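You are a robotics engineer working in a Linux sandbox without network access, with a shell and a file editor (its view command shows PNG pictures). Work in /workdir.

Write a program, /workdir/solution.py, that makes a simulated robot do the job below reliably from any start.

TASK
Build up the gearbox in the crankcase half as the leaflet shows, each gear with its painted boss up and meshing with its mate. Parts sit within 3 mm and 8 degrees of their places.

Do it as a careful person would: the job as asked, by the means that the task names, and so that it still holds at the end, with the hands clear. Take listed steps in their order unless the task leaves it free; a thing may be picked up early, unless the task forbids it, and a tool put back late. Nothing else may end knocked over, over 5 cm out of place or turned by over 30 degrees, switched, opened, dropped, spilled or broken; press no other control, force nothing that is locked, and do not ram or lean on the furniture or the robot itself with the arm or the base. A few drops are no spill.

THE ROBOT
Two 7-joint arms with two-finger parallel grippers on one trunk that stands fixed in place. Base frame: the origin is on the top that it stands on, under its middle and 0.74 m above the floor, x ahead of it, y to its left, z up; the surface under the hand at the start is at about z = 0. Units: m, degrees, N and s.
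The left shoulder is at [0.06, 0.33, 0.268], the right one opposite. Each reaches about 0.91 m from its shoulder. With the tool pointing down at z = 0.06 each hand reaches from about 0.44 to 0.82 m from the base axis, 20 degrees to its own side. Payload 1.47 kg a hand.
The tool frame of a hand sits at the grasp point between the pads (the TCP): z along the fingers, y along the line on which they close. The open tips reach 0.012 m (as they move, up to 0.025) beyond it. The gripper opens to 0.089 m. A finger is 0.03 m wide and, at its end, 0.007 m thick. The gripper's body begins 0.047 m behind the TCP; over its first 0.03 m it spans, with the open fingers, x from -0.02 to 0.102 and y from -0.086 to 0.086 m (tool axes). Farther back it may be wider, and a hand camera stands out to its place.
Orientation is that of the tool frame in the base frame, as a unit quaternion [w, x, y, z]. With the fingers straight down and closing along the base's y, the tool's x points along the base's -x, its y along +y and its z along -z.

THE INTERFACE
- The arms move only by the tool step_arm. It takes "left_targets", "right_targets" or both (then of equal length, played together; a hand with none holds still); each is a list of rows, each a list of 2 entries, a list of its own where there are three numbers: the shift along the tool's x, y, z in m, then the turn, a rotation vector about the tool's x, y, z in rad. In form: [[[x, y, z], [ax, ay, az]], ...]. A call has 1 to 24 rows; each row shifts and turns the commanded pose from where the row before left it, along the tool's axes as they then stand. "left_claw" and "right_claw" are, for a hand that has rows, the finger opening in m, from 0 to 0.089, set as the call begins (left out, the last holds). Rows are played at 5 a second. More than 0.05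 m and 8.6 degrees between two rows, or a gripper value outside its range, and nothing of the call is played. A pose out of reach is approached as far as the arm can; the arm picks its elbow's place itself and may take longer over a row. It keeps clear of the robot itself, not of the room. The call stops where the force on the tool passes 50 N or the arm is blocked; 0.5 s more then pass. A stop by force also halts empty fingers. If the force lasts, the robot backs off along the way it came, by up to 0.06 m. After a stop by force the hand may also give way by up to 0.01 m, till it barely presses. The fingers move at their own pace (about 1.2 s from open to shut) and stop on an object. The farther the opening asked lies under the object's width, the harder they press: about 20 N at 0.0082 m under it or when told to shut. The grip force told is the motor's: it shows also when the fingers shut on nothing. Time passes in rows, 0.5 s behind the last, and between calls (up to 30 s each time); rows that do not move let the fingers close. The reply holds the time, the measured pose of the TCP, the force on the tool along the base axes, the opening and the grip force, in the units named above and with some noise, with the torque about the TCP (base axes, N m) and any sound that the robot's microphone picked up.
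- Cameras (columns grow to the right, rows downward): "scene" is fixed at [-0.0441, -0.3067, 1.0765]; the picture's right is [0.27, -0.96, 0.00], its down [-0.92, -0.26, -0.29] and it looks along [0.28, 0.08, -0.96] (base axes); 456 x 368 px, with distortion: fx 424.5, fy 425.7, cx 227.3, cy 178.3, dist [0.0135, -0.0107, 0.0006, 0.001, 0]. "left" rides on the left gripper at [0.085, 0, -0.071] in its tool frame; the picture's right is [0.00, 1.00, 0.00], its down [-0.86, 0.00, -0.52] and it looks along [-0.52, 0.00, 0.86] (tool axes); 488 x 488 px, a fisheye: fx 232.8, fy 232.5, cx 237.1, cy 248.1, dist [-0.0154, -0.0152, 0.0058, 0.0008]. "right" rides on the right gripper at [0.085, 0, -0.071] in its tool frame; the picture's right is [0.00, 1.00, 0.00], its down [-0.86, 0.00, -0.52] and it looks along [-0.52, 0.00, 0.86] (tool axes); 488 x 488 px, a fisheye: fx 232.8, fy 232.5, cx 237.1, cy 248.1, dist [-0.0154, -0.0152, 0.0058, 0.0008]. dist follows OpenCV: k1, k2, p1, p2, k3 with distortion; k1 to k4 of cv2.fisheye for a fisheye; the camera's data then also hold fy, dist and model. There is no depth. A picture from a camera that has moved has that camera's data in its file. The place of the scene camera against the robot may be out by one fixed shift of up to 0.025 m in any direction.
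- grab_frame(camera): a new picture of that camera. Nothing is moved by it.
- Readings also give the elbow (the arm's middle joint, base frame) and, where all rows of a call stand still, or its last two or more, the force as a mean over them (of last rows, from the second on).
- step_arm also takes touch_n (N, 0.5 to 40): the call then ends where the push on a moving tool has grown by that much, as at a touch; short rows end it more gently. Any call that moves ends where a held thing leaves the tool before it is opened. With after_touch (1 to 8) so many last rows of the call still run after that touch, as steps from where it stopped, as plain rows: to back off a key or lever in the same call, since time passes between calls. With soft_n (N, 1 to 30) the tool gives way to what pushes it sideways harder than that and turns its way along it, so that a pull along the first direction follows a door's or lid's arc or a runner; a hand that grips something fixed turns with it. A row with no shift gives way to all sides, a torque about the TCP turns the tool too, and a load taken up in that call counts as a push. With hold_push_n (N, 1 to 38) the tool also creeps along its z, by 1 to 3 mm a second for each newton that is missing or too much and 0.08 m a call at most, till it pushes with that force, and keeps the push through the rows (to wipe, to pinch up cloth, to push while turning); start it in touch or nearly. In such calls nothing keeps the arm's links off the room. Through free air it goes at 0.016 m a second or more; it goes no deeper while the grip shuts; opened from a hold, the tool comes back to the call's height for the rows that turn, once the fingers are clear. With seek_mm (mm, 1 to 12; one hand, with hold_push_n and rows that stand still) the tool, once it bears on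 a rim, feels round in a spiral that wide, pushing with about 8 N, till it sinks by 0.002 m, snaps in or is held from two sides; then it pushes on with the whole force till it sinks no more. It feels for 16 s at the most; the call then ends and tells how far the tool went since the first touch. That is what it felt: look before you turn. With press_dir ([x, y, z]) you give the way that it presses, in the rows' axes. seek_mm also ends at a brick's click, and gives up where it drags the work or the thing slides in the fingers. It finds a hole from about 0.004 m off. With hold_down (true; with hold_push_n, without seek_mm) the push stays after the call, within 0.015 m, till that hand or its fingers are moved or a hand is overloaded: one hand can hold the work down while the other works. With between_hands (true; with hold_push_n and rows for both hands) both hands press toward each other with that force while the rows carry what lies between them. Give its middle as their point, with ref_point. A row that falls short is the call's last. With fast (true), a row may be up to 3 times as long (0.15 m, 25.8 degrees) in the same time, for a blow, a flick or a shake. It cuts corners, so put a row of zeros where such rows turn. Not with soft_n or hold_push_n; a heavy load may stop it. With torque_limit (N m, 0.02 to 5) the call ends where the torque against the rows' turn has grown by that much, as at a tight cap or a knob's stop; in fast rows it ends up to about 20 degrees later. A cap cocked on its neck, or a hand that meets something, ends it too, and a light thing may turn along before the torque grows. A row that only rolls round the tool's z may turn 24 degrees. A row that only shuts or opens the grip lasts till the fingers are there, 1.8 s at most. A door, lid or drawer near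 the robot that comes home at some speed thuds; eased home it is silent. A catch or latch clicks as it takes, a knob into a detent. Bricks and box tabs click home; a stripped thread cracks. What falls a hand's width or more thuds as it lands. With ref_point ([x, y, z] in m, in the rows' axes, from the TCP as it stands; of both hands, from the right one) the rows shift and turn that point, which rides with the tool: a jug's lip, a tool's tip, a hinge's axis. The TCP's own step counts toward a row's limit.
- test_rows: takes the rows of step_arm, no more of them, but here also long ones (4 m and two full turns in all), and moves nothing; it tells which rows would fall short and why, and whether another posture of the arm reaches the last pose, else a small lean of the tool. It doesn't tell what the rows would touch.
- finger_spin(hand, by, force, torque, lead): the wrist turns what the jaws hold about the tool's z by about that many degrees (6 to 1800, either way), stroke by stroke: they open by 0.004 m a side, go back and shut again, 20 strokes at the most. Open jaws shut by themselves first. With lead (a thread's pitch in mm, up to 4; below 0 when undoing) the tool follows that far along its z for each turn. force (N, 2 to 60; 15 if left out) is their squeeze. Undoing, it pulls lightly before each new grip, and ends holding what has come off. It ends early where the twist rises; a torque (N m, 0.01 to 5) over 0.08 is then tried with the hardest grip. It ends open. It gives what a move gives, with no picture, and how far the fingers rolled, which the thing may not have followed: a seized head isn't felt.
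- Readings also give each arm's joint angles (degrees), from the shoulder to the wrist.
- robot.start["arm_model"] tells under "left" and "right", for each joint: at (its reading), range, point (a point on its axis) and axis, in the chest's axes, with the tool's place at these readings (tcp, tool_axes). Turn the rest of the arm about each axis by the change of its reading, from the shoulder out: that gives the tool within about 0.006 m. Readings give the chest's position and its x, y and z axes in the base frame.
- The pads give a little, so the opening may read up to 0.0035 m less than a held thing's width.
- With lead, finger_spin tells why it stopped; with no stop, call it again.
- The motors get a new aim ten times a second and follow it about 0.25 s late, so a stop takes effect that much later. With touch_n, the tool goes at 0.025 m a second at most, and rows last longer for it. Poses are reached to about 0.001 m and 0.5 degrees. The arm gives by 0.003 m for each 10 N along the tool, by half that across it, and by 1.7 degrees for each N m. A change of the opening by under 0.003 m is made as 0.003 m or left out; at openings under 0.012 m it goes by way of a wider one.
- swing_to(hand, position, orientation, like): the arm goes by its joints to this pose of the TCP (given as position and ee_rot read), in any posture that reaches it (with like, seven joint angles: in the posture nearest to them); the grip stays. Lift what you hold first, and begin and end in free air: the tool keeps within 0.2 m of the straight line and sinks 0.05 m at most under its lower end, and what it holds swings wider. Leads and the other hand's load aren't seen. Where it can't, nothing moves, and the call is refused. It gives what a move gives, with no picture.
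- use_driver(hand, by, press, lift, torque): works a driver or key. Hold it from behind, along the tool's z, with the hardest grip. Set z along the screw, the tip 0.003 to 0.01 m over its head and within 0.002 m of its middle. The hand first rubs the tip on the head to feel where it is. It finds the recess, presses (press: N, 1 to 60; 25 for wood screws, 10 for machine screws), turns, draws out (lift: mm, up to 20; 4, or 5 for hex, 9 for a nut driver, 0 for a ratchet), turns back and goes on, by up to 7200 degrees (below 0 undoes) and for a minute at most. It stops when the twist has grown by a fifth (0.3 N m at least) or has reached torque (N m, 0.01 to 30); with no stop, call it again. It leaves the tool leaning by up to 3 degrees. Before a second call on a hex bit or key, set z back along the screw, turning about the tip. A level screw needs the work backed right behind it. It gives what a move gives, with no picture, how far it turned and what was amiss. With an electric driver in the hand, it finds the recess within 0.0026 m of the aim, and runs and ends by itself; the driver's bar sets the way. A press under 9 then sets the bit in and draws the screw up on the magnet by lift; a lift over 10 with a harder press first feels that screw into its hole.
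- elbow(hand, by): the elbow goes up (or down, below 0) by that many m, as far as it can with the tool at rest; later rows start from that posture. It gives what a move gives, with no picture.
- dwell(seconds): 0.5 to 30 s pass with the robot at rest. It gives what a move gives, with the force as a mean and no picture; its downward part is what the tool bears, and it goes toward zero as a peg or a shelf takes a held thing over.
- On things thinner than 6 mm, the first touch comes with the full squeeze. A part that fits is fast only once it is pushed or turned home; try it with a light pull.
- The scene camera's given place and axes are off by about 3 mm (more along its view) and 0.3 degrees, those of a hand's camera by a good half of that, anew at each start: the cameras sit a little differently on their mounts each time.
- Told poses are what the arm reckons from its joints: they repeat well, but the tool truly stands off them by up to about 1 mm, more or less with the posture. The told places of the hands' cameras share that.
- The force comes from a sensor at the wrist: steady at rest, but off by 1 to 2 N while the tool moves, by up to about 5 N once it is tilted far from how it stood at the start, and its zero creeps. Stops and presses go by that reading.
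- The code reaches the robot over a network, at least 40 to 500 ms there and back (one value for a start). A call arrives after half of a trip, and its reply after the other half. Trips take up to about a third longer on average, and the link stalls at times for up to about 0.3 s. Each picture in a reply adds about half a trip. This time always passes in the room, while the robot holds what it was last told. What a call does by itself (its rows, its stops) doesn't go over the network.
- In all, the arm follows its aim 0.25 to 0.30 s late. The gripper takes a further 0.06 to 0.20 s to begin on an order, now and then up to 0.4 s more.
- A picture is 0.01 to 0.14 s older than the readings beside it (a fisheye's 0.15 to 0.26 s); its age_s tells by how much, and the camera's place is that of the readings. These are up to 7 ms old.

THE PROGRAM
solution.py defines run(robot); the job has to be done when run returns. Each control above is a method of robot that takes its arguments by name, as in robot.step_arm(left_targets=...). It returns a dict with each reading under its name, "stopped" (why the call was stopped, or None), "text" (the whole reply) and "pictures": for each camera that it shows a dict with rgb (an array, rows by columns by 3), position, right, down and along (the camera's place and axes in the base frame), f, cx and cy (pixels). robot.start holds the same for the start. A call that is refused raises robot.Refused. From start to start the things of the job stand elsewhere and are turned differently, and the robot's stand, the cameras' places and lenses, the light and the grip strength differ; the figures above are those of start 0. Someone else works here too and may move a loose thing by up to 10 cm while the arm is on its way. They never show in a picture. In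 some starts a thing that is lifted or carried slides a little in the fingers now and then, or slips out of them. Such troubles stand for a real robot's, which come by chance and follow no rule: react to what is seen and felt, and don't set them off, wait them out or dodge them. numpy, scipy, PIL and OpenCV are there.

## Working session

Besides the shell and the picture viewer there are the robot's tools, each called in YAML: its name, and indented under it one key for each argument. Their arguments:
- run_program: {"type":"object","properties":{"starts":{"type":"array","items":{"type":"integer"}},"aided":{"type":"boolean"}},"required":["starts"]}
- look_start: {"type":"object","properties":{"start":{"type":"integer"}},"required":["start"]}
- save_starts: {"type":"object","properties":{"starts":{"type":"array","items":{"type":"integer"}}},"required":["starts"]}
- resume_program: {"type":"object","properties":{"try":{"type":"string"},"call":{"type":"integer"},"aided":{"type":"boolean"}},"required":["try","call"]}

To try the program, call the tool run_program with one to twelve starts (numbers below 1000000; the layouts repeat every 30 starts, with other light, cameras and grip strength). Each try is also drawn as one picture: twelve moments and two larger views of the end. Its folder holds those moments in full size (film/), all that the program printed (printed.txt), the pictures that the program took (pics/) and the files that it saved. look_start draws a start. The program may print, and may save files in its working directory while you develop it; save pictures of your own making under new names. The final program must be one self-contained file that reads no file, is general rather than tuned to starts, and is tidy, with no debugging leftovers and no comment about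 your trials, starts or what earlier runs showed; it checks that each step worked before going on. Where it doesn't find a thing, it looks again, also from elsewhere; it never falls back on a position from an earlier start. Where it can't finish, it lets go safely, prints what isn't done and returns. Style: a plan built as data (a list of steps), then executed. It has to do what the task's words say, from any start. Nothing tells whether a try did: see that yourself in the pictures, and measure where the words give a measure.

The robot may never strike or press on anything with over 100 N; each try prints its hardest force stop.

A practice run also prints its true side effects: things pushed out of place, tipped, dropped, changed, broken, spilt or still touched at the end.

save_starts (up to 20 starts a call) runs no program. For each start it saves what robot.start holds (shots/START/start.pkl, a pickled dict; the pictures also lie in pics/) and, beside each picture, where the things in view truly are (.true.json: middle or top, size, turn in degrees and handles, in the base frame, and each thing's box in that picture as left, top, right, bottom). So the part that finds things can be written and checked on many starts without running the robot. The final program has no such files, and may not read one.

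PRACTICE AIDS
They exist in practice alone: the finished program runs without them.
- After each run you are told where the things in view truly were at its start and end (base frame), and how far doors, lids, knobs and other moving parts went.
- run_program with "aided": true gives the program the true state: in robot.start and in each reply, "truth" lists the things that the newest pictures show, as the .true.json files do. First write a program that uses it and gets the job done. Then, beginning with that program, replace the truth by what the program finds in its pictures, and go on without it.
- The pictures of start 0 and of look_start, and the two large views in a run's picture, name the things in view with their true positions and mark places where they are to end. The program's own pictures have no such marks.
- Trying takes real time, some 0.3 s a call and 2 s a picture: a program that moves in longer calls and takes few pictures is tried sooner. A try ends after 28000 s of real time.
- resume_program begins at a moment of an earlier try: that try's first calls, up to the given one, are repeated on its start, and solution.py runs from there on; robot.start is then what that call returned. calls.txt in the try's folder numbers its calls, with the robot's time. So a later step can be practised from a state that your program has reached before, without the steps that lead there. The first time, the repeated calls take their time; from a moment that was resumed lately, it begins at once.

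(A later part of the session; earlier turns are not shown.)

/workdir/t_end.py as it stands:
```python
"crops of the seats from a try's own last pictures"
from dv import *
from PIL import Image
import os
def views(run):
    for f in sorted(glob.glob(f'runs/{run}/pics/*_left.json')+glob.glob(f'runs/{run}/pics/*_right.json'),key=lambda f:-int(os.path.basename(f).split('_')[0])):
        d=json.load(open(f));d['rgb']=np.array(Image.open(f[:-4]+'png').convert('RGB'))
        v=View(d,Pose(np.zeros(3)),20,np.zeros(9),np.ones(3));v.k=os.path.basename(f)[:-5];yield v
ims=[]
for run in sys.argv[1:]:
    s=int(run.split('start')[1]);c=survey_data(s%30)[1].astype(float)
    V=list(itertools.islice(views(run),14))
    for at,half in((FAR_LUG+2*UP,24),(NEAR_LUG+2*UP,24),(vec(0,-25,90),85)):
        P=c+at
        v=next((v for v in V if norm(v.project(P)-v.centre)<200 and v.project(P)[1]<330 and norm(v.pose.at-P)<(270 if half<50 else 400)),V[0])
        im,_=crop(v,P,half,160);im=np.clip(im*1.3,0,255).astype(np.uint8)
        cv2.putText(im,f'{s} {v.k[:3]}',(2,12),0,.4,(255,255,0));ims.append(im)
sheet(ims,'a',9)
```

run_program:
  starts: [193,194,195,196,197,208,209,218,202,247,200,215]

```text
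start 193: the program ran to its end; ended at 853 s after 479 calls; force stops 0; side effects: none; picture: runs/048_start193/film.png
truly, at the start (base frame, m): shaft bearing middle [0.112, 0.152, 0.006], turned -165.0 degrees; shaft bearing middle [0.203, -0.152, 0.018], turned -27.0 degrees; main shaft middle [0.428, 0.025, 0.064], turned -78.0 degrees; lay shaft middle [0.461, 0.085, 0.065], turned -90.0 degrees; white marked lay gear middle [0.448, -0.38, 0.02], turned -90.0 degrees; red marked main gear middle [0.383, 0.035, 0.02], turned -90.0 degrees; red marked lay gear middle [0.488, -0.504, 0.02], turned -24.0 degrees; yellow marked main gear middle [0.366, 0.104, 0.02], turned 48.0 degrees; yellow marked lay gear middle [0.344, -0.363, 0.02], turned 58.0 degrees; blue marked main gear middle [0.337, 0.192, 0.02], turned 77.0 degrees; blue marked lay gear middle [0.358, -0.475, 0.02], turned -90.0 degrees; thrust washer middle [0.298, 0.04, 0.021], turned -90.0 degrees; thrust washer middle [0.298, 0.1, 0.021], turned -90.0 degrees; shift drum middle [0.518, 0.181, 0.046], turned 75.0 degrees; kick start spindle middle [0.407, 0.188, 0.056], turned 127.0 degrees; oil strainer middle [0.243, -0.38, 0.029], turned -90.0 degrees
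truly, at the end (base frame, m): main shaft middle [0.369, -0.153, 0.09], turned -98.0 degrees; lay shaft middle [0.369, -0.195, 0.09], turned -80.0 degrees; white marked lay gear middle [0.369, -0.195, 0.071], turned -146.0 degrees; red marked main gear middle [0.369, -0.153, 0.087], turned -91.0 degrees; red marked lay gear middle [0.369, -0.195, 0.087], turned 73.0 degrees; yellow marked main gear middle [0.369, -0.153, 0.103], turned 12.0 degrees; yellow marked lay gear middle [0.369, -0.195, 0.103], turned 178.0 degrees; blue marked main gear middle [0.369, -0.153, 0.119], turned 118.0 degrees; blue marked lay gear middle [0.369, -0.195, 0.119], turned 34.0 degrees; thrust washer middle [0.369, -0.153, 0.128], turned -84.0 degrees; thrust washer middle [0.369, -0.195, 0.128], turned -88.0 degrees; shift drum middle [0.429, -0.171, 0.084], turned 79.0 degrees; kick start spindle middle [0.357, -0.253, 0.082], turned 115.0 degrees; oil strainer middle [0.313, -0.16, 0.053], turned -90.0 degrees; hollow dowel middle [0.295, -0.262, 0.06], turned -48.0 degrees; hollow dowel middle [0.444, -0.065, 0.06], turned -170.0 degrees
yellow main gear (picture 6): the fingers did not close on it
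The gearbox is built up.

start 194: the program ran to its end; ended at 985 s after 532 calls; force stops 0; side effects: none; picture: runs/048_start194/film.png
truly, at the start (base frame, m): shaft bearing middle [0.229, 0.102, 0.018], turned -3.0 degrees; shaft bearing middle [0.204, 0.18, 0.018], turned 114.0 degrees; main shaft middle [0.494, 0.175, 0.064], turned 85.0 degrees; lay shaft middle [0.461, 0.235, 0.065], turned -90.0 degrees; white marked lay gear middle [0.448, -0.23, 0.02], turned -90.0 degrees; red marked main gear middle [0.414, 0.173, 0.02], turned -144.0 degrees; red marked lay gear middle [0.448, -0.367, 0.02], turned 111.0 degrees; yellow marked main gear middle [0.399, 0.253, 0.02], turned -118.0 degrees; yellow marked lay gear middle [0.359, -0.207, 0.02], turned 167.0 degrees; blue marked main gear middle [0.375, 0.354, 0.02], turned -157.0 degrees; blue marked lay gear middle [0.366, -0.299, 0.02], turned 86.0 degrees; thrust washer middle [0.298, 0.19, 0.021], turned -90.0 degrees; thrust washer middle [0.298, 0.25, 0.021], turned -90.0 degrees; shift drum middle [0.323, 0.245, 0.058], turned 37.0 degrees; kick start spindle middle [0.512, 0.275, 0.044], turned 156.0 degrees; oil strainer middle [0.243, -0.23, 0.029], turned -90.0 degrees
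truly, at the end (base frame, m): shaft bearing middle [0.369, -0.003, 0.056], turned -33.0 degrees; main shaft middle [0.369, -0.003, 0.09], turned 60.0 degrees; lay shaft middle [0.369, -0.045, 0.09], turned -125.0 degrees; white marked lay gear middle [0.369, -0.045, 0.071], turned -8.0 degrees; red marked lay gear middle [0.369, -0.045, 0.087], turned -137.0 degrees; yellow marked lay gear middle [0.369, -0.045, 0.103], turned -128.0 degrees; blue marked main gear middle [0.369, -0.003, 0.119], turned -173.0 degrees; blue marked lay gear middle [0.369, -0.045, 0.119], turned -160.0 degrees; thrust washer middle [0.369, -0.003, 0.128], turned -97.0 degrees; thrust washer middle [0.369, -0.045, 0.128], turned -97.0 degrees; shift drum middle [0.429, -0.021, 0.084], turned 35.0 degrees; kick start spindle middle [0.357, -0.103, 0.082], turned 85.0 degrees; oil strainer middle [0.313, -0.01, 0.053], turned -90.0 degrees; hollow dowel middle [0.295, -0.111, 0.06], turned 0.0 degrees; hollow dowel middle [0.444, 0.085, 0.06], turned 18.0 degrees; blue work shirt middle [0.359, 0.543, 0.048], its own corners (two of the hem, then the upper outer ends) [[0.349, 0.637, 0.008], [0.379, 0.533, 0.006], [0.227, 0.62, 0.016], [0.418, 0.614, 0.005]], the middle of its top edge [0.329, 0.431, 0.008], 12% lying open
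lay shaft's bearing (picture 2): it slipped out of the fingers
near dowel (picture 10): it lies otherwise than it seemed
The gearbox is built up.

start 195: the program ran to its end; ended at 1028 s after 467 calls; force stops 0; side effects: none; picture: runs/048_start195/film.png
truly, at the start (base frame, m): shaft bearing middle [0.144, 0.215, 0.006], turned 118.0 degrees; shaft bearing middle [0.199, 0.132, 0.018], turned 1.0 degrees; main shaft middle [0.461, 0.235, 0.065], turned -90.0 degrees; lay shaft middle [0.461, 0.285, 0.065], turned -90.0 degrees; white marked lay gear middle [0.448, -0.18, 0.02], turned -90.0 degrees; red marked main gear middle [0.396, 0.237, 0.02], turned 71.0 degrees; red marked lay gear middle [0.463, -0.328, 0.02], turned -121.0 degrees; yellow marked main gear middle [0.405, 0.295, 0.02], turned -64.0 degrees; yellow marked lay gear middle [0.303, -0.136, 0.02], turned -73.0 degrees; blue marked main gear middle [0.383, 0.385, 0.02], turned -90.0 degrees; blue marked lay gear middle [0.335, -0.267, 0.02], turned 5.0 degrees; thrust washer middle [0.298, 0.24, 0.021], turned -90.0 degrees; thrust washer middle [0.298, 0.3, 0.021], turned -90.0 degrees; shift drum middle [0.513, 0.296, 0.046], turned -20.0 degrees; kick start spindle middle [0.311, 0.366, 0.056], turned 3.0 degrees; oil strainer middle [0.243, -0.18, 0.029], turned -90.0 degrees
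truly, at the end (base frame, m): shaft bearing middle [0.369, 0.047, 0.056], turned -92.0 degrees; main shaft middle [0.369, 0.047, 0.09], turned -98.0 degrees; lay shaft middle [0.369, 0.005, 0.09], turned -138.0 degrees; white marked lay gear middle [0.369, 0.005, 0.071], turned -29.0 degrees; red marked main gear middle [0.369, 0.047, 0.087], turned -29.0 degrees; red marked lay gear middle [0.369, 0.005, 0.087], turned -20.0 degrees; yellow marked lay gear middle [0.369, 0.005, 0.103], turned -3.0 degrees; blue marked main gear middle [0.369, 0.047, 0.119], turned 145.0 degrees; blue marked lay gear middle [0.369, 0.005, 0.119], turned 101.0 degrees; thrust washer middle [0.369, 0.046, 0.128], turned -94.0 degrees; thrust washer middle [0.369, 0.005, 0.128], turned -105.0 degrees; shift drum middle [0.429, 0.029, 0.084], turned -29.0 degrees; kick start spindle middle [0.357, -0.053, 0.082], turned -85.0 degrees; oil strainer middle [0.314, 0.04, 0.053], turned -90.0 degrees; hollow dowel middle [0.295, -0.062, 0.06], turned -144.0 degrees; hollow dowel middle [0.443, 0.135, 0.06], turned 175.0 degrees
main shaft's bearing (picture 2): it is not where it was
The gearbox is built up.

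start 196: the program ran to its end; ended at 1015 s after 469 calls; force stops 0; side effects: none; picture: runs/048_start196/film.png
truly, at the start (base frame, m): shaft bearing middle [0.148, 0.208, 0.006], turned -150.0 degrees; shaft bearing middle [0.198, 0.272, 0.018], turned 108.0 degrees; main shaft middle [0.461, 0.135, 0.065], turned -90.0 degrees; lay shaft middle [0.461, 0.185, 0.065], turned -90.0 degrees; white marked lay gear middle [0.458, -0.278, 0.02], turned 96.0 degrees; red marked main gear middle [0.514, 0.3, 0.014], turned -64.0 degrees; red marked lay gear middle [0.501, -0.382, 0.019], turned 161.0 degrees; yellow marked main gear middle [0.385, 0.232, 0.02], turned 166.0 degrees; yellow marked lay gear middle [0.358, -0.28, 0.02], turned -90.0 degrees; blue marked main gear middle [0.35, 0.299, 0.02], turned -96.0 degrees; blue marked lay gear middle [0.347, -0.363, 0.02], turned -81.0 degrees; thrust washer middle [0.298, 0.14, 0.021], turned -90.0 degrees; thrust washer middle [0.298, 0.2, 0.021], turned -90.0 degrees; shift drum middle [0.327, 0.194, 0.058], turned 106.0 degrees; kick start spindle middle [0.579, 0.234, 0.014], turned 95.0 degrees; oil strainer middle [0.243, -0.28, 0.029], turned -90.0 degrees
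truly, at the end (base frame, m): shaft bearing middle [0.369, -0.053, 0.056], turned 62.0 degrees; main shaft middle [0.369, -0.053, 0.09], turned -149.0 degrees; lay shaft middle [0.369, -0.095, 0.09], turned -127.0 degrees; white marked lay gear middle [0.37, -0.095, 0.071], turned -174.0 degrees; red marked main gear middle [0.369, -0.053, 0.087], turned -147.0 degrees; red marked lay gear middle [0.369, -0.095, 0.087], turned -80.0 degrees; yellow marked main gear middle [0.369, -0.053, 0.103], turned 87.0 degrees; yellow marked lay gear middle [0.37, -0.095, 0.103], turned 10.0 degrees; blue marked main gear middle [0.369, -0.053, 0.119], turned -92.0 degrees; blue marked lay gear middle [0.37, -0.095, 0.119], turned 40.0 degrees; thrust washer middle [0.369, -0.054, 0.128], turned -89.0 degrees; thrust washer middle [0.369, -0.095, 0.128], turned -98.0 degrees; shift drum middle [0.429, -0.071, 0.084], turned 37.0 degrees; kick start spindle middle [0.357, -0.153, 0.082], turned 94.0 degrees; oil strainer middle [0.313, -0.06, 0.053], turned -90.0 degrees; hollow dowel middle [0.295, -0.162, 0.06], turned -144.0 degrees
The gearbox is built up.

start 197: the program ran to its end; ended at 969 s after 495 calls; force stops 0; side effects: none; picture: runs/048_start197/film.png
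truly, at the start (base frame, m): shaft bearing middle [0.2, -0.046, 0.018], turned -167.0 degrees; shaft bearing middle [0.229, 0.399, 0.018], turned -1.0 degrees; main shaft middle [0.461, 0.235, 0.065], turned -90.0 degrees; lay shaft middle [0.462, 0.285, 0.065], turned -90.0 degrees; white marked lay gear middle [0.448, -0.18, 0.02], turned -90.0 degrees; red marked main gear middle [0.512, 0.308, 0.014], turned -61.0 degrees; red marked lay gear middle [0.438, -0.308, 0.02], turned -122.0 degrees; yellow marked main gear middle [0.368, 0.308, 0.02], turned 98.0 degrees; yellow marked lay gear middle [0.362, -0.148, 0.02], turned -23.0 degrees; blue marked main gear middle [0.517, 0.399, 0.015], turned 129.0 degrees; blue marked lay gear middle [0.332, -0.297, 0.02], turned -107.0 degrees; thrust washer middle [0.298, 0.24, 0.021], turned -90.0 degrees; thrust washer middle [0.298, 0.3, 0.021], turned -90.0 degrees; shift drum middle [0.39, 0.404, 0.058], turned 64.0 degrees; kick start spindle middle [0.329, 0.221, 0.056], turned 52.0 degrees; oil strainer middle [0.243, -0.18, 0.029], turned -90.0 degrees
truly, at the end (base frame, m): shaft bearing middle [0.369, 0.047, 0.056], turned -130.0 degrees; main shaft middle [0.369, 0.047, 0.09], turned -145.0 degrees; lay shaft middle [0.369, 0.005, 0.09], turned -142.0 degrees; white marked lay gear middle [0.369, 0.004, 0.071], turned -73.0 degrees; red marked main gear middle [0.369, 0.047, 0.087], turned -152.0 degrees; red marked lay gear middle [0.369, 0.005, 0.087], turned -69.0 degrees; yellow marked main gear middle [0.369, 0.047, 0.103], turned 52.0 degrees; yellow marked lay gear middle [0.369, 0.004, 0.103], turned 33.0 degrees; blue marked main gear middle [0.369, 0.047, 0.119], turned 47.0 degrees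; blue marked lay gear middle [0.37, 0.005, 0.119], turned 4.0 degrees; thrust washer middle [0.37, 0.005, 0.128], turned 94.0 degrees; thrust washer middle [0.369, 0.046, 0.128], turned -85.0 degrees; shift drum middle [0.429, 0.029, 0.084], turned 39.0 degrees; kick start spindle middle [0.357, -0.054, 0.082], turned -3.0 degrees; oil strainer middle [0.313, 0.039, 0.053], turned -90.0 degrees; hollow dowel middle [0.444, 0.135, 0.06], turned 169.0 degrees
white lay gear (picture 4): it is not where it was
red main gear (picture 5): it lies otherwise than it seemed
The gearbox is built up.

start 208: the program ran to its end; ended at 882 s after 455 calls; force stops 0; side effects: none; picture: runs/048_start208/film.png
truly, at the start (base frame, m): shaft bearing middle [0.027, 0.182, 0.006], turned 98.0 degrees; shaft bearing middle [0.161, 0.049, 0.018], turned 163.0 degrees; main shaft middle [0.296, 0.258, 0.064], turned -114.0 degrees; lay shaft middle [0.411, 0.235, 0.065], turned -90.0 degrees; white marked lay gear middle [0.392, -0.248, 0.02], turned 139.0 degrees; red marked main gear middle [0.353, 0.235, 0.02], turned -6.0 degrees; red marked lay gear middle [0.433, -0.34, 0.02], turned 173.0 degrees; yellow marked main gear middle [0.266, 0.335, 0.02], turned 107.0 degrees; yellow marked lay gear middle [0.291, -0.24, 0.02], turned -50.0 degrees; blue marked main gear middle [0.343, 0.333, 0.02], turned 145.0 degrees; blue marked lay gear middle [0.333, -0.338, 0.02], turned 97.0 degrees; thrust washer middle [0.248, 0.19, 0.021], turned -90.0 degrees; thrust washer middle [0.248, 0.25, 0.021], turned -90.0 degrees; shift drum middle [0.46, 0.348, 0.046], turned -166.0 degrees; kick start spindle middle [0.444, 0.284, 0.056], turned -45.0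 degrees; oil strainer middle [0.193, -0.23, 0.029], turned -90.0 degrees
truly, at the end (base frame, m): shaft bearing middle [0.319, -0.003, 0.056], turned 130.0 degrees; main shaft middle [0.319, -0.003, 0.09], turned 168.0 degrees; lay shaft middle [0.319, -0.045, 0.09], turned -132.0 degrees; white marked lay gear middle [0.319, -0.045, 0.071], turned -126.0 degrees; red marked lay gear middle [0.319, -0.045, 0.087], turned -107.0 degrees; yellow marked lay gear middle [0.319, -0.045, 0.103], turned 11.0 degrees; blue marked main gear middle [0.319, -0.003, 0.119], turned 60.0 degrees; blue marked lay gear middle [0.319, -0.045, 0.119], turned -163.0 degrees; thrust washer middle [0.32, -0.003, 0.128], turned -90.0 degrees; thrust washer middle [0.319, -0.045, 0.128], turned -97.0 degrees; shift drum middle [0.379, -0.021, 0.084], turned 163.0 degrees; kick start spindle middle [0.307, -0.104, 0.082], turned -113.0 degrees; oil strainer middle [0.263, -0.01, 0.053], turned 91.0 degrees; hollow dowel middle [0.393, 0.085, 0.06], turned -25.0 degrees; hollow dowel middle [0.244, -0.111, 0.06], turned -89.0 degrees; blue work shirt middle [0.25, 0.539, 0.048], its own corners (two of the hem, then the upper outer ends) [[0.249, 0.634, 0.008], [0.269, 0.527, 0.006], [0.126, 0.628, 0.016], [0.316, 0.604, 0.005]], the middle of its top edge [0.209, 0.431, 0.008], 12% lying open
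red main gear (picture 5): it is not where it was
The gearbox is built up.

start 209: the program ran to its end; ended at 1170 s after 515 calls; force stops 0; side effects: none; picture: runs/048_start209/film.png
truly, at the start (base frame, m): shaft bearing middle [0.135, 0.032, 0.006], turned -55.0 degrees; shaft bearing middle [0.21, 0.162, 0.018], turned 55.0 degrees; main shaft middle [0.385, 0.119, 0.064], turned -173.0 degrees; lay shaft middle [0.462, 0.185, 0.065], turned -90.0 degrees; white marked lay gear middle [0.448, -0.28, 0.02], turned -90.0 degrees; red marked main gear middle [0.515, 0.226, 0.014], turned -10.0 degrees; red marked lay gear middle [0.488, -0.415, 0.02], turned -53.0 degrees; yellow marked main gear middle [0.404, 0.206, 0.02], turned -20.0 degrees; yellow marked lay gear middle [0.358, -0.28, 0.02], turned -90.0 degrees; blue marked main gear middle [0.33, 0.304, 0.02], turned 143.0 degrees; blue marked lay gear middle [0.402, -0.369, 0.02], turned -149.0 degrees; thrust washer middle [0.298, 0.14, 0.021], turned -90.0 degrees; thrust washer middle [0.298, 0.2, 0.021], turned -90.0 degrees; shift drum middle [0.312, 0.16, 0.058], turned 2.0 degrees; kick start spindle middle [0.387, 0.303, 0.026], turned 93.0 degrees; oil strainer middle [0.243, -0.28, 0.029], turned -90.0 degrees
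truly, at the end (base frame, m): shaft bearing middle [0.369, -0.053, 0.056], turned -107.0 degrees; main shaft middle [0.369, -0.053, 0.09], turned 160.0 degrees; lay shaft middle [0.369, -0.095, 0.09], turned -118.0 degrees; white marked lay gear middle [0.369, -0.094, 0.071], turned -7.0 degrees; red marked main gear middle [0.369, -0.053, 0.087], turned -97.0 degrees; red marked lay gear middle [0.369, -0.094, 0.087], turned 54.0 degrees; yellow marked lay gear middle [0.369, -0.094, 0.103], turned -13.0 degrees; blue marked main gear middle [0.37, -0.053, 0.119], turned 165.0 degrees; blue marked lay gear middle [0.369, -0.094, 0.119], turned -57.0 degrees; thrust washer middle [0.369, -0.053, 0.128], turned -82.0 degrees; thrust washer middle [0.37, -0.094, 0.128], turned -94.0 degrees; shift drum middle [0.429, -0.071, 0.084], turned -62.0 degrees; kick start spindle middle [0.357, -0.153, 0.082], turned 133.0 degrees; oil strainer middle [0.313, -0.059, 0.053], turned -90.0 degrees; hollow dowel middle [0.295, -0.161, 0.06], turned 4.0 degrees; hollow dowel middle [0.444, 0.035, 0.06], turned -78.0 degrees
main shaft's bearing (picture 2): it is not where it was
The gearbox is built up.

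start 218: the program ran to its end; ended at 848 s after 473 calls; force stops 0; side effects: none; picture: runs/048_start218/film.png
truly, at the start (base frame, m): shaft bearing middle [0.244, 0.055, 0.018], turned 8.0 degrees; shaft bearing middle [0.077, 0.195, 0.006], turned 75.0 degrees; main shaft middle [0.461, 0.235, 0.065], turned -90.0 degrees; lay shaft middle [0.461, 0.285, 0.065], turned -90.0 degrees; white marked lay gear middle [0.468, -0.186, 0.02], turned 96.0 degrees; red marked main gear middle [0.351, 0.229, 0.02], turned 81.0 degrees; red marked lay gear middle [0.486, -0.291, 0.02], turned -180.0 degrees; yellow marked main gear middle [0.318, 0.399, 0.02], turned -13.0 degrees; yellow marked lay gear middle [0.346, -0.171, 0.02], turned -139.0 degrees; blue marked main gear middle [0.404, 0.326, 0.02], turned 97.0 degrees; blue marked lay gear middle [0.343, -0.26, 0.02], turned -179.0 degrees; thrust washer middle [0.298, 0.24, 0.021], turned -90.0 degrees; thrust washer middle [0.298, 0.3, 0.021], turned -90.0 degrees; shift drum middle [0.317, 0.309, 0.058], turned -71.0 degrees; kick start spindle middle [0.506, 0.376, 0.044], turned -142.0 degrees; oil strainer middle [0.243, -0.18, 0.029], turned -90.0 degrees
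truly, at the end (base frame, m): shaft bearing middle [0.369, 0.047, 0.056], turned -55.0 degrees; main shaft middle [0.369, 0.047, 0.09], turned -135.0 degrees; lay shaft middle [0.369, 0.005, 0.09], turned -140.0 degrees; white marked lay gear middle [0.37, 0.005, 0.071], turned 168.0 degrees; red marked main gear middle [0.369, 0.047, 0.087], turned 21.0 degrees; red marked lay gear middle [0.37, 0.005, 0.087], turned -91.0 degrees; yellow marked main gear middle [0.369, 0.047, 0.103], turned -176.0 degrees; yellow marked lay gear middle [0.37, 0.005, 0.103], turned -60.0 degrees; blue marked main gear middle [0.37, 0.047, 0.119], turned 46.0 degrees; blue marked lay gear middle [0.369, 0.005, 0.119], turned -112.0 degrees; thrust washer middle [0.369, 0.046, 0.128], turned -98.0 degrees; thrust washer middle [0.369, 0.005, 0.128], turned -98.0 degrees; shift drum middle [0.429, 0.029, 0.084], turned -78.0 degrees; kick start spindle middle [0.357, -0.053, 0.082], turned 136.0 degrees; oil strainer middle [0.313, 0.04, 0.053], turned -90.0 degrees; hollow dowel middle [0.295, -0.061, 0.06], turned -151.0 degrees
The gearbox is built up.

start 202: the program ran to its end; ended at 893 s after 477 calls; force stops 0; side effects: none; picture: runs/048_start202/film.png
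truly, at the start (base frame, m): shaft bearing middle [0.189, 0.282, 0.018], turned 32.0 degrees; shaft bearing middle [0.247, 0.424, 0.018], turned -122.0 degrees; main shaft middle [0.42, 0.378, 0.064], turned -53.0 degrees; lay shaft middle [0.462, 0.335, 0.065], turned -90.0 degrees; white marked lay gear middle [0.455, -0.108, 0.02], turned 151.0 degrees; red marked main gear middle [0.344, 0.352, 0.02], turned 99.0 degrees; red marked lay gear middle [0.438, -0.238, 0.02], turned 54.0 degrees; yellow marked main gear middle [0.315, 0.412, 0.02], turned 111.0 degrees; yellow marked lay gear middle [0.303, -0.089, 0.02], turned 18.0 degrees; blue marked main gear middle [0.383, 0.435, 0.02], turned -90.0 degrees; blue marked lay gear middle [0.354, -0.182, 0.02], turned 170.0 degrees; thrust washer middle [0.298, 0.29, 0.021], turned -90.0 degrees; thrust washer middle [0.298, 0.35, 0.021], turned -90.0 degrees; shift drum middle [0.331, 0.276, 0.058], turned -75.0 degrees; kick start spindle middle [0.515, 0.355, 0.044], turned -123.0 degrees; oil strainer middle [0.243, -0.13, 0.029], turned -90.0 degrees
truly, at the end (base frame, m): shaft bearing middle [0.369, 0.097, 0.056], turned 124.0 degrees; main shaft middle [0.369, 0.097, 0.09], turned -99.0 degrees; lay shaft middle [0.369, 0.055, 0.09], turned -145.0 degrees; white marked lay gear middle [0.37, 0.055, 0.071], turned 132.0 degrees; red marked main gear middle [0.37, 0.097, 0.087], turned 43.0 degrees; red marked lay gear middle [0.369, 0.055, 0.087], turned 114.0 degrees; yellow marked main gear middle [0.369, 0.097, 0.103], turned 9.0 degrees; yellow marked lay gear middle [0.37, 0.055, 0.103], turned 79.0 degrees; blue marked main gear middle [0.369, 0.097, 0.119], turned -168.0 degrees; blue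 marked lay gear middle [0.369, 0.055, 0.119], turned -136.0 degrees; thrust washer middle [0.37, 0.055, 0.128], turned -99.0 degrees; thrust washer middle [0.369, 0.097, 0.128], turned 112.0 degrees; shift drum middle [0.429, 0.079, 0.084], turned -76.0 degrees; kick start spindle middle [0.357, -0.003, 0.082], turned 162.0 degrees; oil strainer middle [0.313, 0.089, 0.053], turned -90.0 degrees; hollow dowel middle [0.444, 0.184, 0.06], turned -46.0 degrees
blue main gear (picture 7): it is not where it was
The gearbox is built up.

start 247: the program ran to its end; ended at 1170 s after 611 calls; force stops 0; side effects: none; picture: runs/048_start247/film.png
truly, at the start (base frame, m): shaft bearing middle [0.203, 0.383, 0.018], turned 157.0 degrees; shaft bearing middle [0.186, 0.141, 0.018], turned -110.0 degrees; main shaft middle [0.365, 0.317, 0.064], turned 81.0 degrees; lay shaft middle [0.411, 0.285, 0.065], turned -90.0 degrees; white marked lay gear middle [0.416, -0.176, 0.02], turned 11.0 degrees; red marked main gear middle [0.367, 0.222, 0.02], turned 26.0 degrees; red marked lay gear middle [0.3, -0.312, 0.02], turned -10.0 degrees; yellow marked main gear middle [0.302, 0.291, 0.02], turned -114.0 degrees; yellow marked lay gear middle [0.308, -0.18, 0.02], turned -90.0 degrees; blue marked main gear middle [0.333, 0.385, 0.02], turned -90.0 degrees; blue marked lay gear middle [0.287, -0.243, 0.02], turned -92.0 degrees; thrust washer middle [0.248, 0.24, 0.021], turned -90.0 degrees; thrust washer middle [0.248, 0.3, 0.021], turned -90.0 degrees; shift drum middle [0.264, 0.369, 0.058], turned 119.0 degrees; kick start spindle middle [0.311, 0.22, 0.026], turned -89.0 degrees; oil strainer middle [0.193, -0.18, 0.029], turned -90.0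 degrees
truly, at the end (base frame, m): shaft bearing middle [0.319, 0.047, 0.056], turned -61.0 degrees; main shaft middle [0.319, 0.047, 0.09], turned 36.0 degrees; lay shaft middle [0.319, 0.005, 0.09], turned -143.0 degrees; white marked lay gear middle [0.319, 0.005, 0.071], turned 1.0 degrees; red marked lay gear middle [0.319, 0.005, 0.087], turned 83.0 degrees; yellow marked lay gear middle [0.319, 0.005, 0.103], turned -38.0 degrees; blue marked main gear middle [0.319, 0.047, 0.119], turned 176.0 degrees; blue marked lay gear middle [0.319, 0.005, 0.119], turned -19.0 degrees; thrust washer middle [0.319, 0.047, 0.128], turned -100.0 degrees; thrust washer middle [0.319, 0.005, 0.128], turned -104.0 degrees; shift drum middle [0.379, 0.029, 0.084], turned 93.0 degrees; kick start spindle middle [0.307, -0.053, 0.082], turned 30.0 degrees; oil strainer middle [0.263, 0.04, 0.053], turned -90.0 degrees; hollow dowel middle [0.245, -0.061, 0.06], turned -169.0 degrees; hollow dowel middle [0.393, 0.135, 0.06], turned -69.0 degrees; blue work shirt middle [0.316, 0.586, 0.048], its own corners (two of the hem, then the upper outer ends) [[0.309, 0.68, 0.008], [0.336, 0.575, 0.006], [0.187, 0.667, 0.016], [0.377, 0.655, 0.005]], the middle of its top edge [0.283, 0.475, 0.008], 12% lying open
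near dowel (picture 10): something is not where it was
near dowel (picture 10): the left arm falls short
The gearbox is built up.

start 200: the program ran to its end; ended at 1040 s after 469 calls; force stops 0; side effects: none; picture: runs/048_start200/film.png
truly, at the start (base frame, m): shaft bearing middle [0.175, 0.23, 0.012], turned -94.0 degrees; shaft bearing middle [0.179, -0.026, 0.013], turned -24.0 degrees; main shaft middle [0.367, 0.149, 0.064], turned -79.0 degrees; lay shaft middle [0.461, 0.185, 0.065], turned -90.0 degrees; white marked lay gear middle [0.448, -0.28, 0.02], turned -90.0 degrees; red marked main gear middle [0.513, 0.293, 0.014], turned 157.0 degrees; red marked lay gear middle [0.485, -0.388, 0.02], turned 152.0 degrees; yellow marked main gear middle [0.518, 0.22, 0.014], turned 41.0 degrees; yellow marked lay gear middle [0.358, -0.28, 0.02], turned -90.0 degrees; blue marked main gear middle [0.398, 0.298, 0.02], turned 15.0 degrees; blue marked lay gear middle [0.388, -0.346, 0.02], turned 176.0 degrees; thrust washer middle [0.298, 0.14, 0.021], turned -90.0 degrees; thrust washer middle [0.298, 0.2, 0.021], turned -90.0 degrees; shift drum middle [0.415, 0.129, 0.058], turned -179.0 degrees; kick start spindle middle [0.303, 0.248, 0.056], turned -85.0 degrees; oil strainer middle [0.243, -0.28, 0.029], turned -90.0 degrees
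truly, at the end (base frame, m): shaft bearing middle [0.369, -0.053, 0.056], turned 63.0 degrees; main shaft middle [0.369, -0.053, 0.09], turned -108.0 degrees; lay shaft middle [0.369, -0.095, 0.09], turned -128.0 degrees; white marked lay gear middle [0.37, -0.095, 0.071], turned -14.0 degrees; red marked main gear middle [0.369, -0.053, 0.087], turned 101.0 degrees; red marked lay gear middle [0.37, -0.095, 0.087], turned -125.0 degrees; yellow marked lay gear middle [0.37, -0.095, 0.103], turned -19.0 degrees; blue marked main gear middle [0.369, -0.053, 0.119], turned 5.0 degrees; blue marked lay gear middle [0.37, -0.095, 0.119], turned -94.0 degrees; thrust washer middle [0.369, -0.054, 0.128], turned -98.0 degrees; thrust washer middle [0.369, -0.095, 0.128], turned -94.0 degrees; shift drum middle [0.429, -0.071, 0.084], turned -166.0 degrees; kick start spindle middle [0.357, -0.153, 0.082], turned -138.0 degrees; oil strainer middle [0.313, -0.06, 0.053], turned -90.0 degrees; hollow dowel middle [0.295, -0.161, 0.06], turned -180.0 degrees; hollow dowel middle [0.443, 0.035, 0.06], turned 145.0 degrees
yellow main gear (picture 6): it is not where it was
The gearbox is built up.

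start 215: the program ran to its end; ended at 932 s after 472 calls; force stops 0; side effects: none; picture: runs/048_start215/film.png
truly, at the start (base frame, m): shaft bearing middle [0.141, 0.199, 0.018], turned 85.0 degrees; shaft bearing middle [0.163, 0.487, 0.018], turned 2.0 degrees; main shaft middle [0.439, 0.44, 0.064], turned 24.0 degrees; lay shaft middle [0.412, 0.385, 0.065], turned -90.0 degrees; white marked lay gear middle [0.398, -0.08, 0.02], turned -90.0 degrees; red marked main gear middle [0.333, 0.335, 0.02], turned -90.0 degrees; red marked lay gear middle [0.46, -0.192, 0.017], turned 26.0 degrees; yellow marked main gear middle [0.352, 0.419, 0.02], turned -128.0 degrees; yellow marked lay gear middle [0.317, -0.102, 0.02], turned 59.0 degrees; blue marked main gear middle [0.358, 0.504, 0.02], turned -178.0 degrees; blue marked lay gear middle [0.304, -0.196, 0.02], turned -177.0 degrees; thrust washer middle [0.248, 0.34, 0.021], turned -90.0 degrees; thrust washer middle [0.248, 0.4, 0.021], turned -90.0 degrees; shift drum middle [0.251, 0.469, 0.058], turned -147.0 degrees; kick start spindle middle [0.283, 0.349, 0.056], turned 62.0 degrees; oil strainer middle [0.193, -0.08, 0.029], turned -90.0 degrees
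truly, at the end (base frame, m): shaft bearing middle [0.319, 0.147, 0.056], turned -135.0 degrees; main shaft middle [0.319, 0.147, 0.09], turned -31.0 degrees; lay shaft middle [0.319, 0.105, 0.09], turned -154.0 degrees; white marked lay gear middle [0.32, 0.105, 0.071], turned -108.0 degrees; red marked main gear middle [0.319, 0.147, 0.087], turned -113.0 degrees; red marked lay gear middle [0.32, 0.105, 0.087], turned 88.0 degrees; yellow marked main gear middle [0.319, 0.147, 0.103], turned 165.0 degrees; yellow marked lay gear middle [0.319, 0.105, 0.103], turned 107.0 degrees; blue marked main gear middle [0.319, 0.147, 0.119], turned 13.0 degrees; blue marked lay gear middle [0.32, 0.105, 0.119], turned -102.0 degrees; thrust washer middle [0.319, 0.105, 0.128], turned 106.0 degrees; thrust washer middle [0.319, 0.147, 0.128], turned -97.0 degrees; shift drum middle [0.379, 0.129, 0.084], turned 168.0 degrees; kick start spindle middle [0.307, 0.047, 0.082], turned 14.0 degrees; oil strainer middle [0.263, 0.14, 0.053], turned -90.0 degrees; hollow dowel middle [0.245, 0.038, 0.06], turned -26.0 degrees
The gearbox is built up.
```

```bash
cd /workdir && export OMP_NUM_THREADS=1 OPENBLAS_NUM_THREADS=1; cp solution.py old/final_048.py
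cmp solution.py runs/048_start215/solution.py && echo "same as run"; python t_end.py $(ls runs | grep ^048); grep -nE "TRACE|open\(|pickle|truth|json|start [0-9]" solution.py; grep -n "print(" solution.py
```

```text
same as run
2048:                print(f"{step}: {setback}")
2324:                print(setback)
2340:        print(setback)
2342:    print("Not done: " + ", ".join(map(str, undone)) if undone else "The gearbox is built up.")
```

View /workdir/v/a.png

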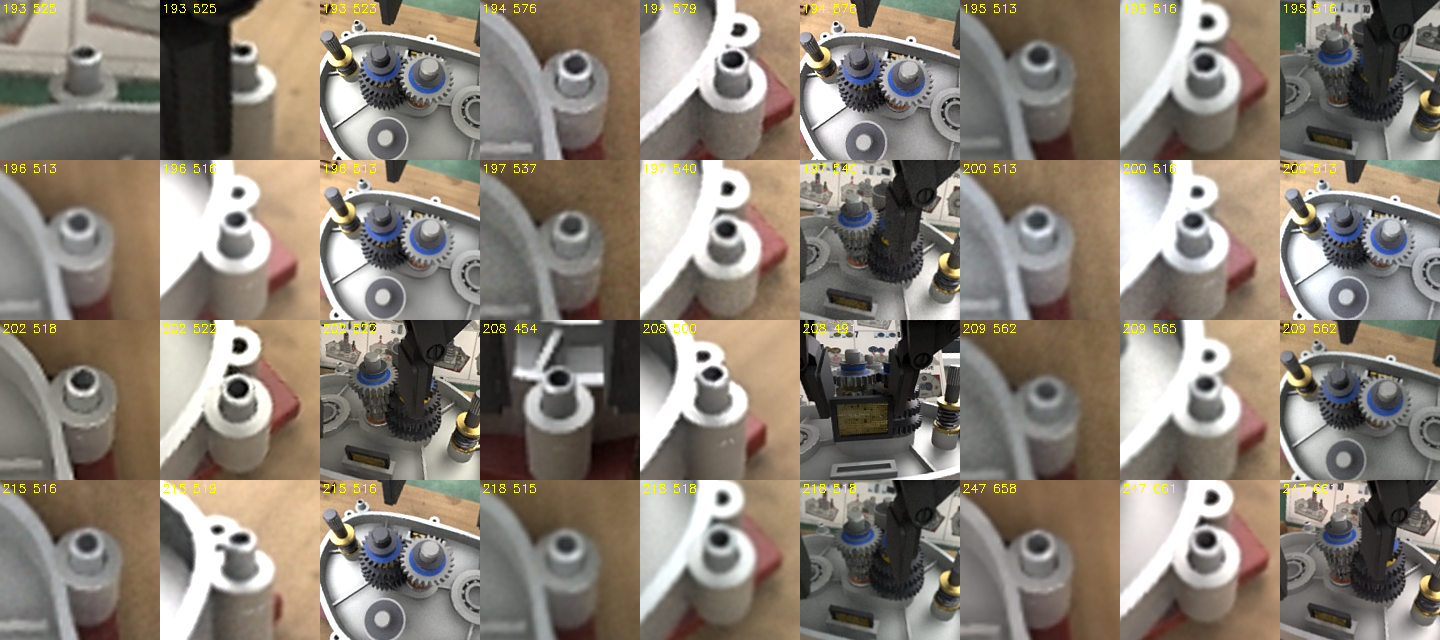

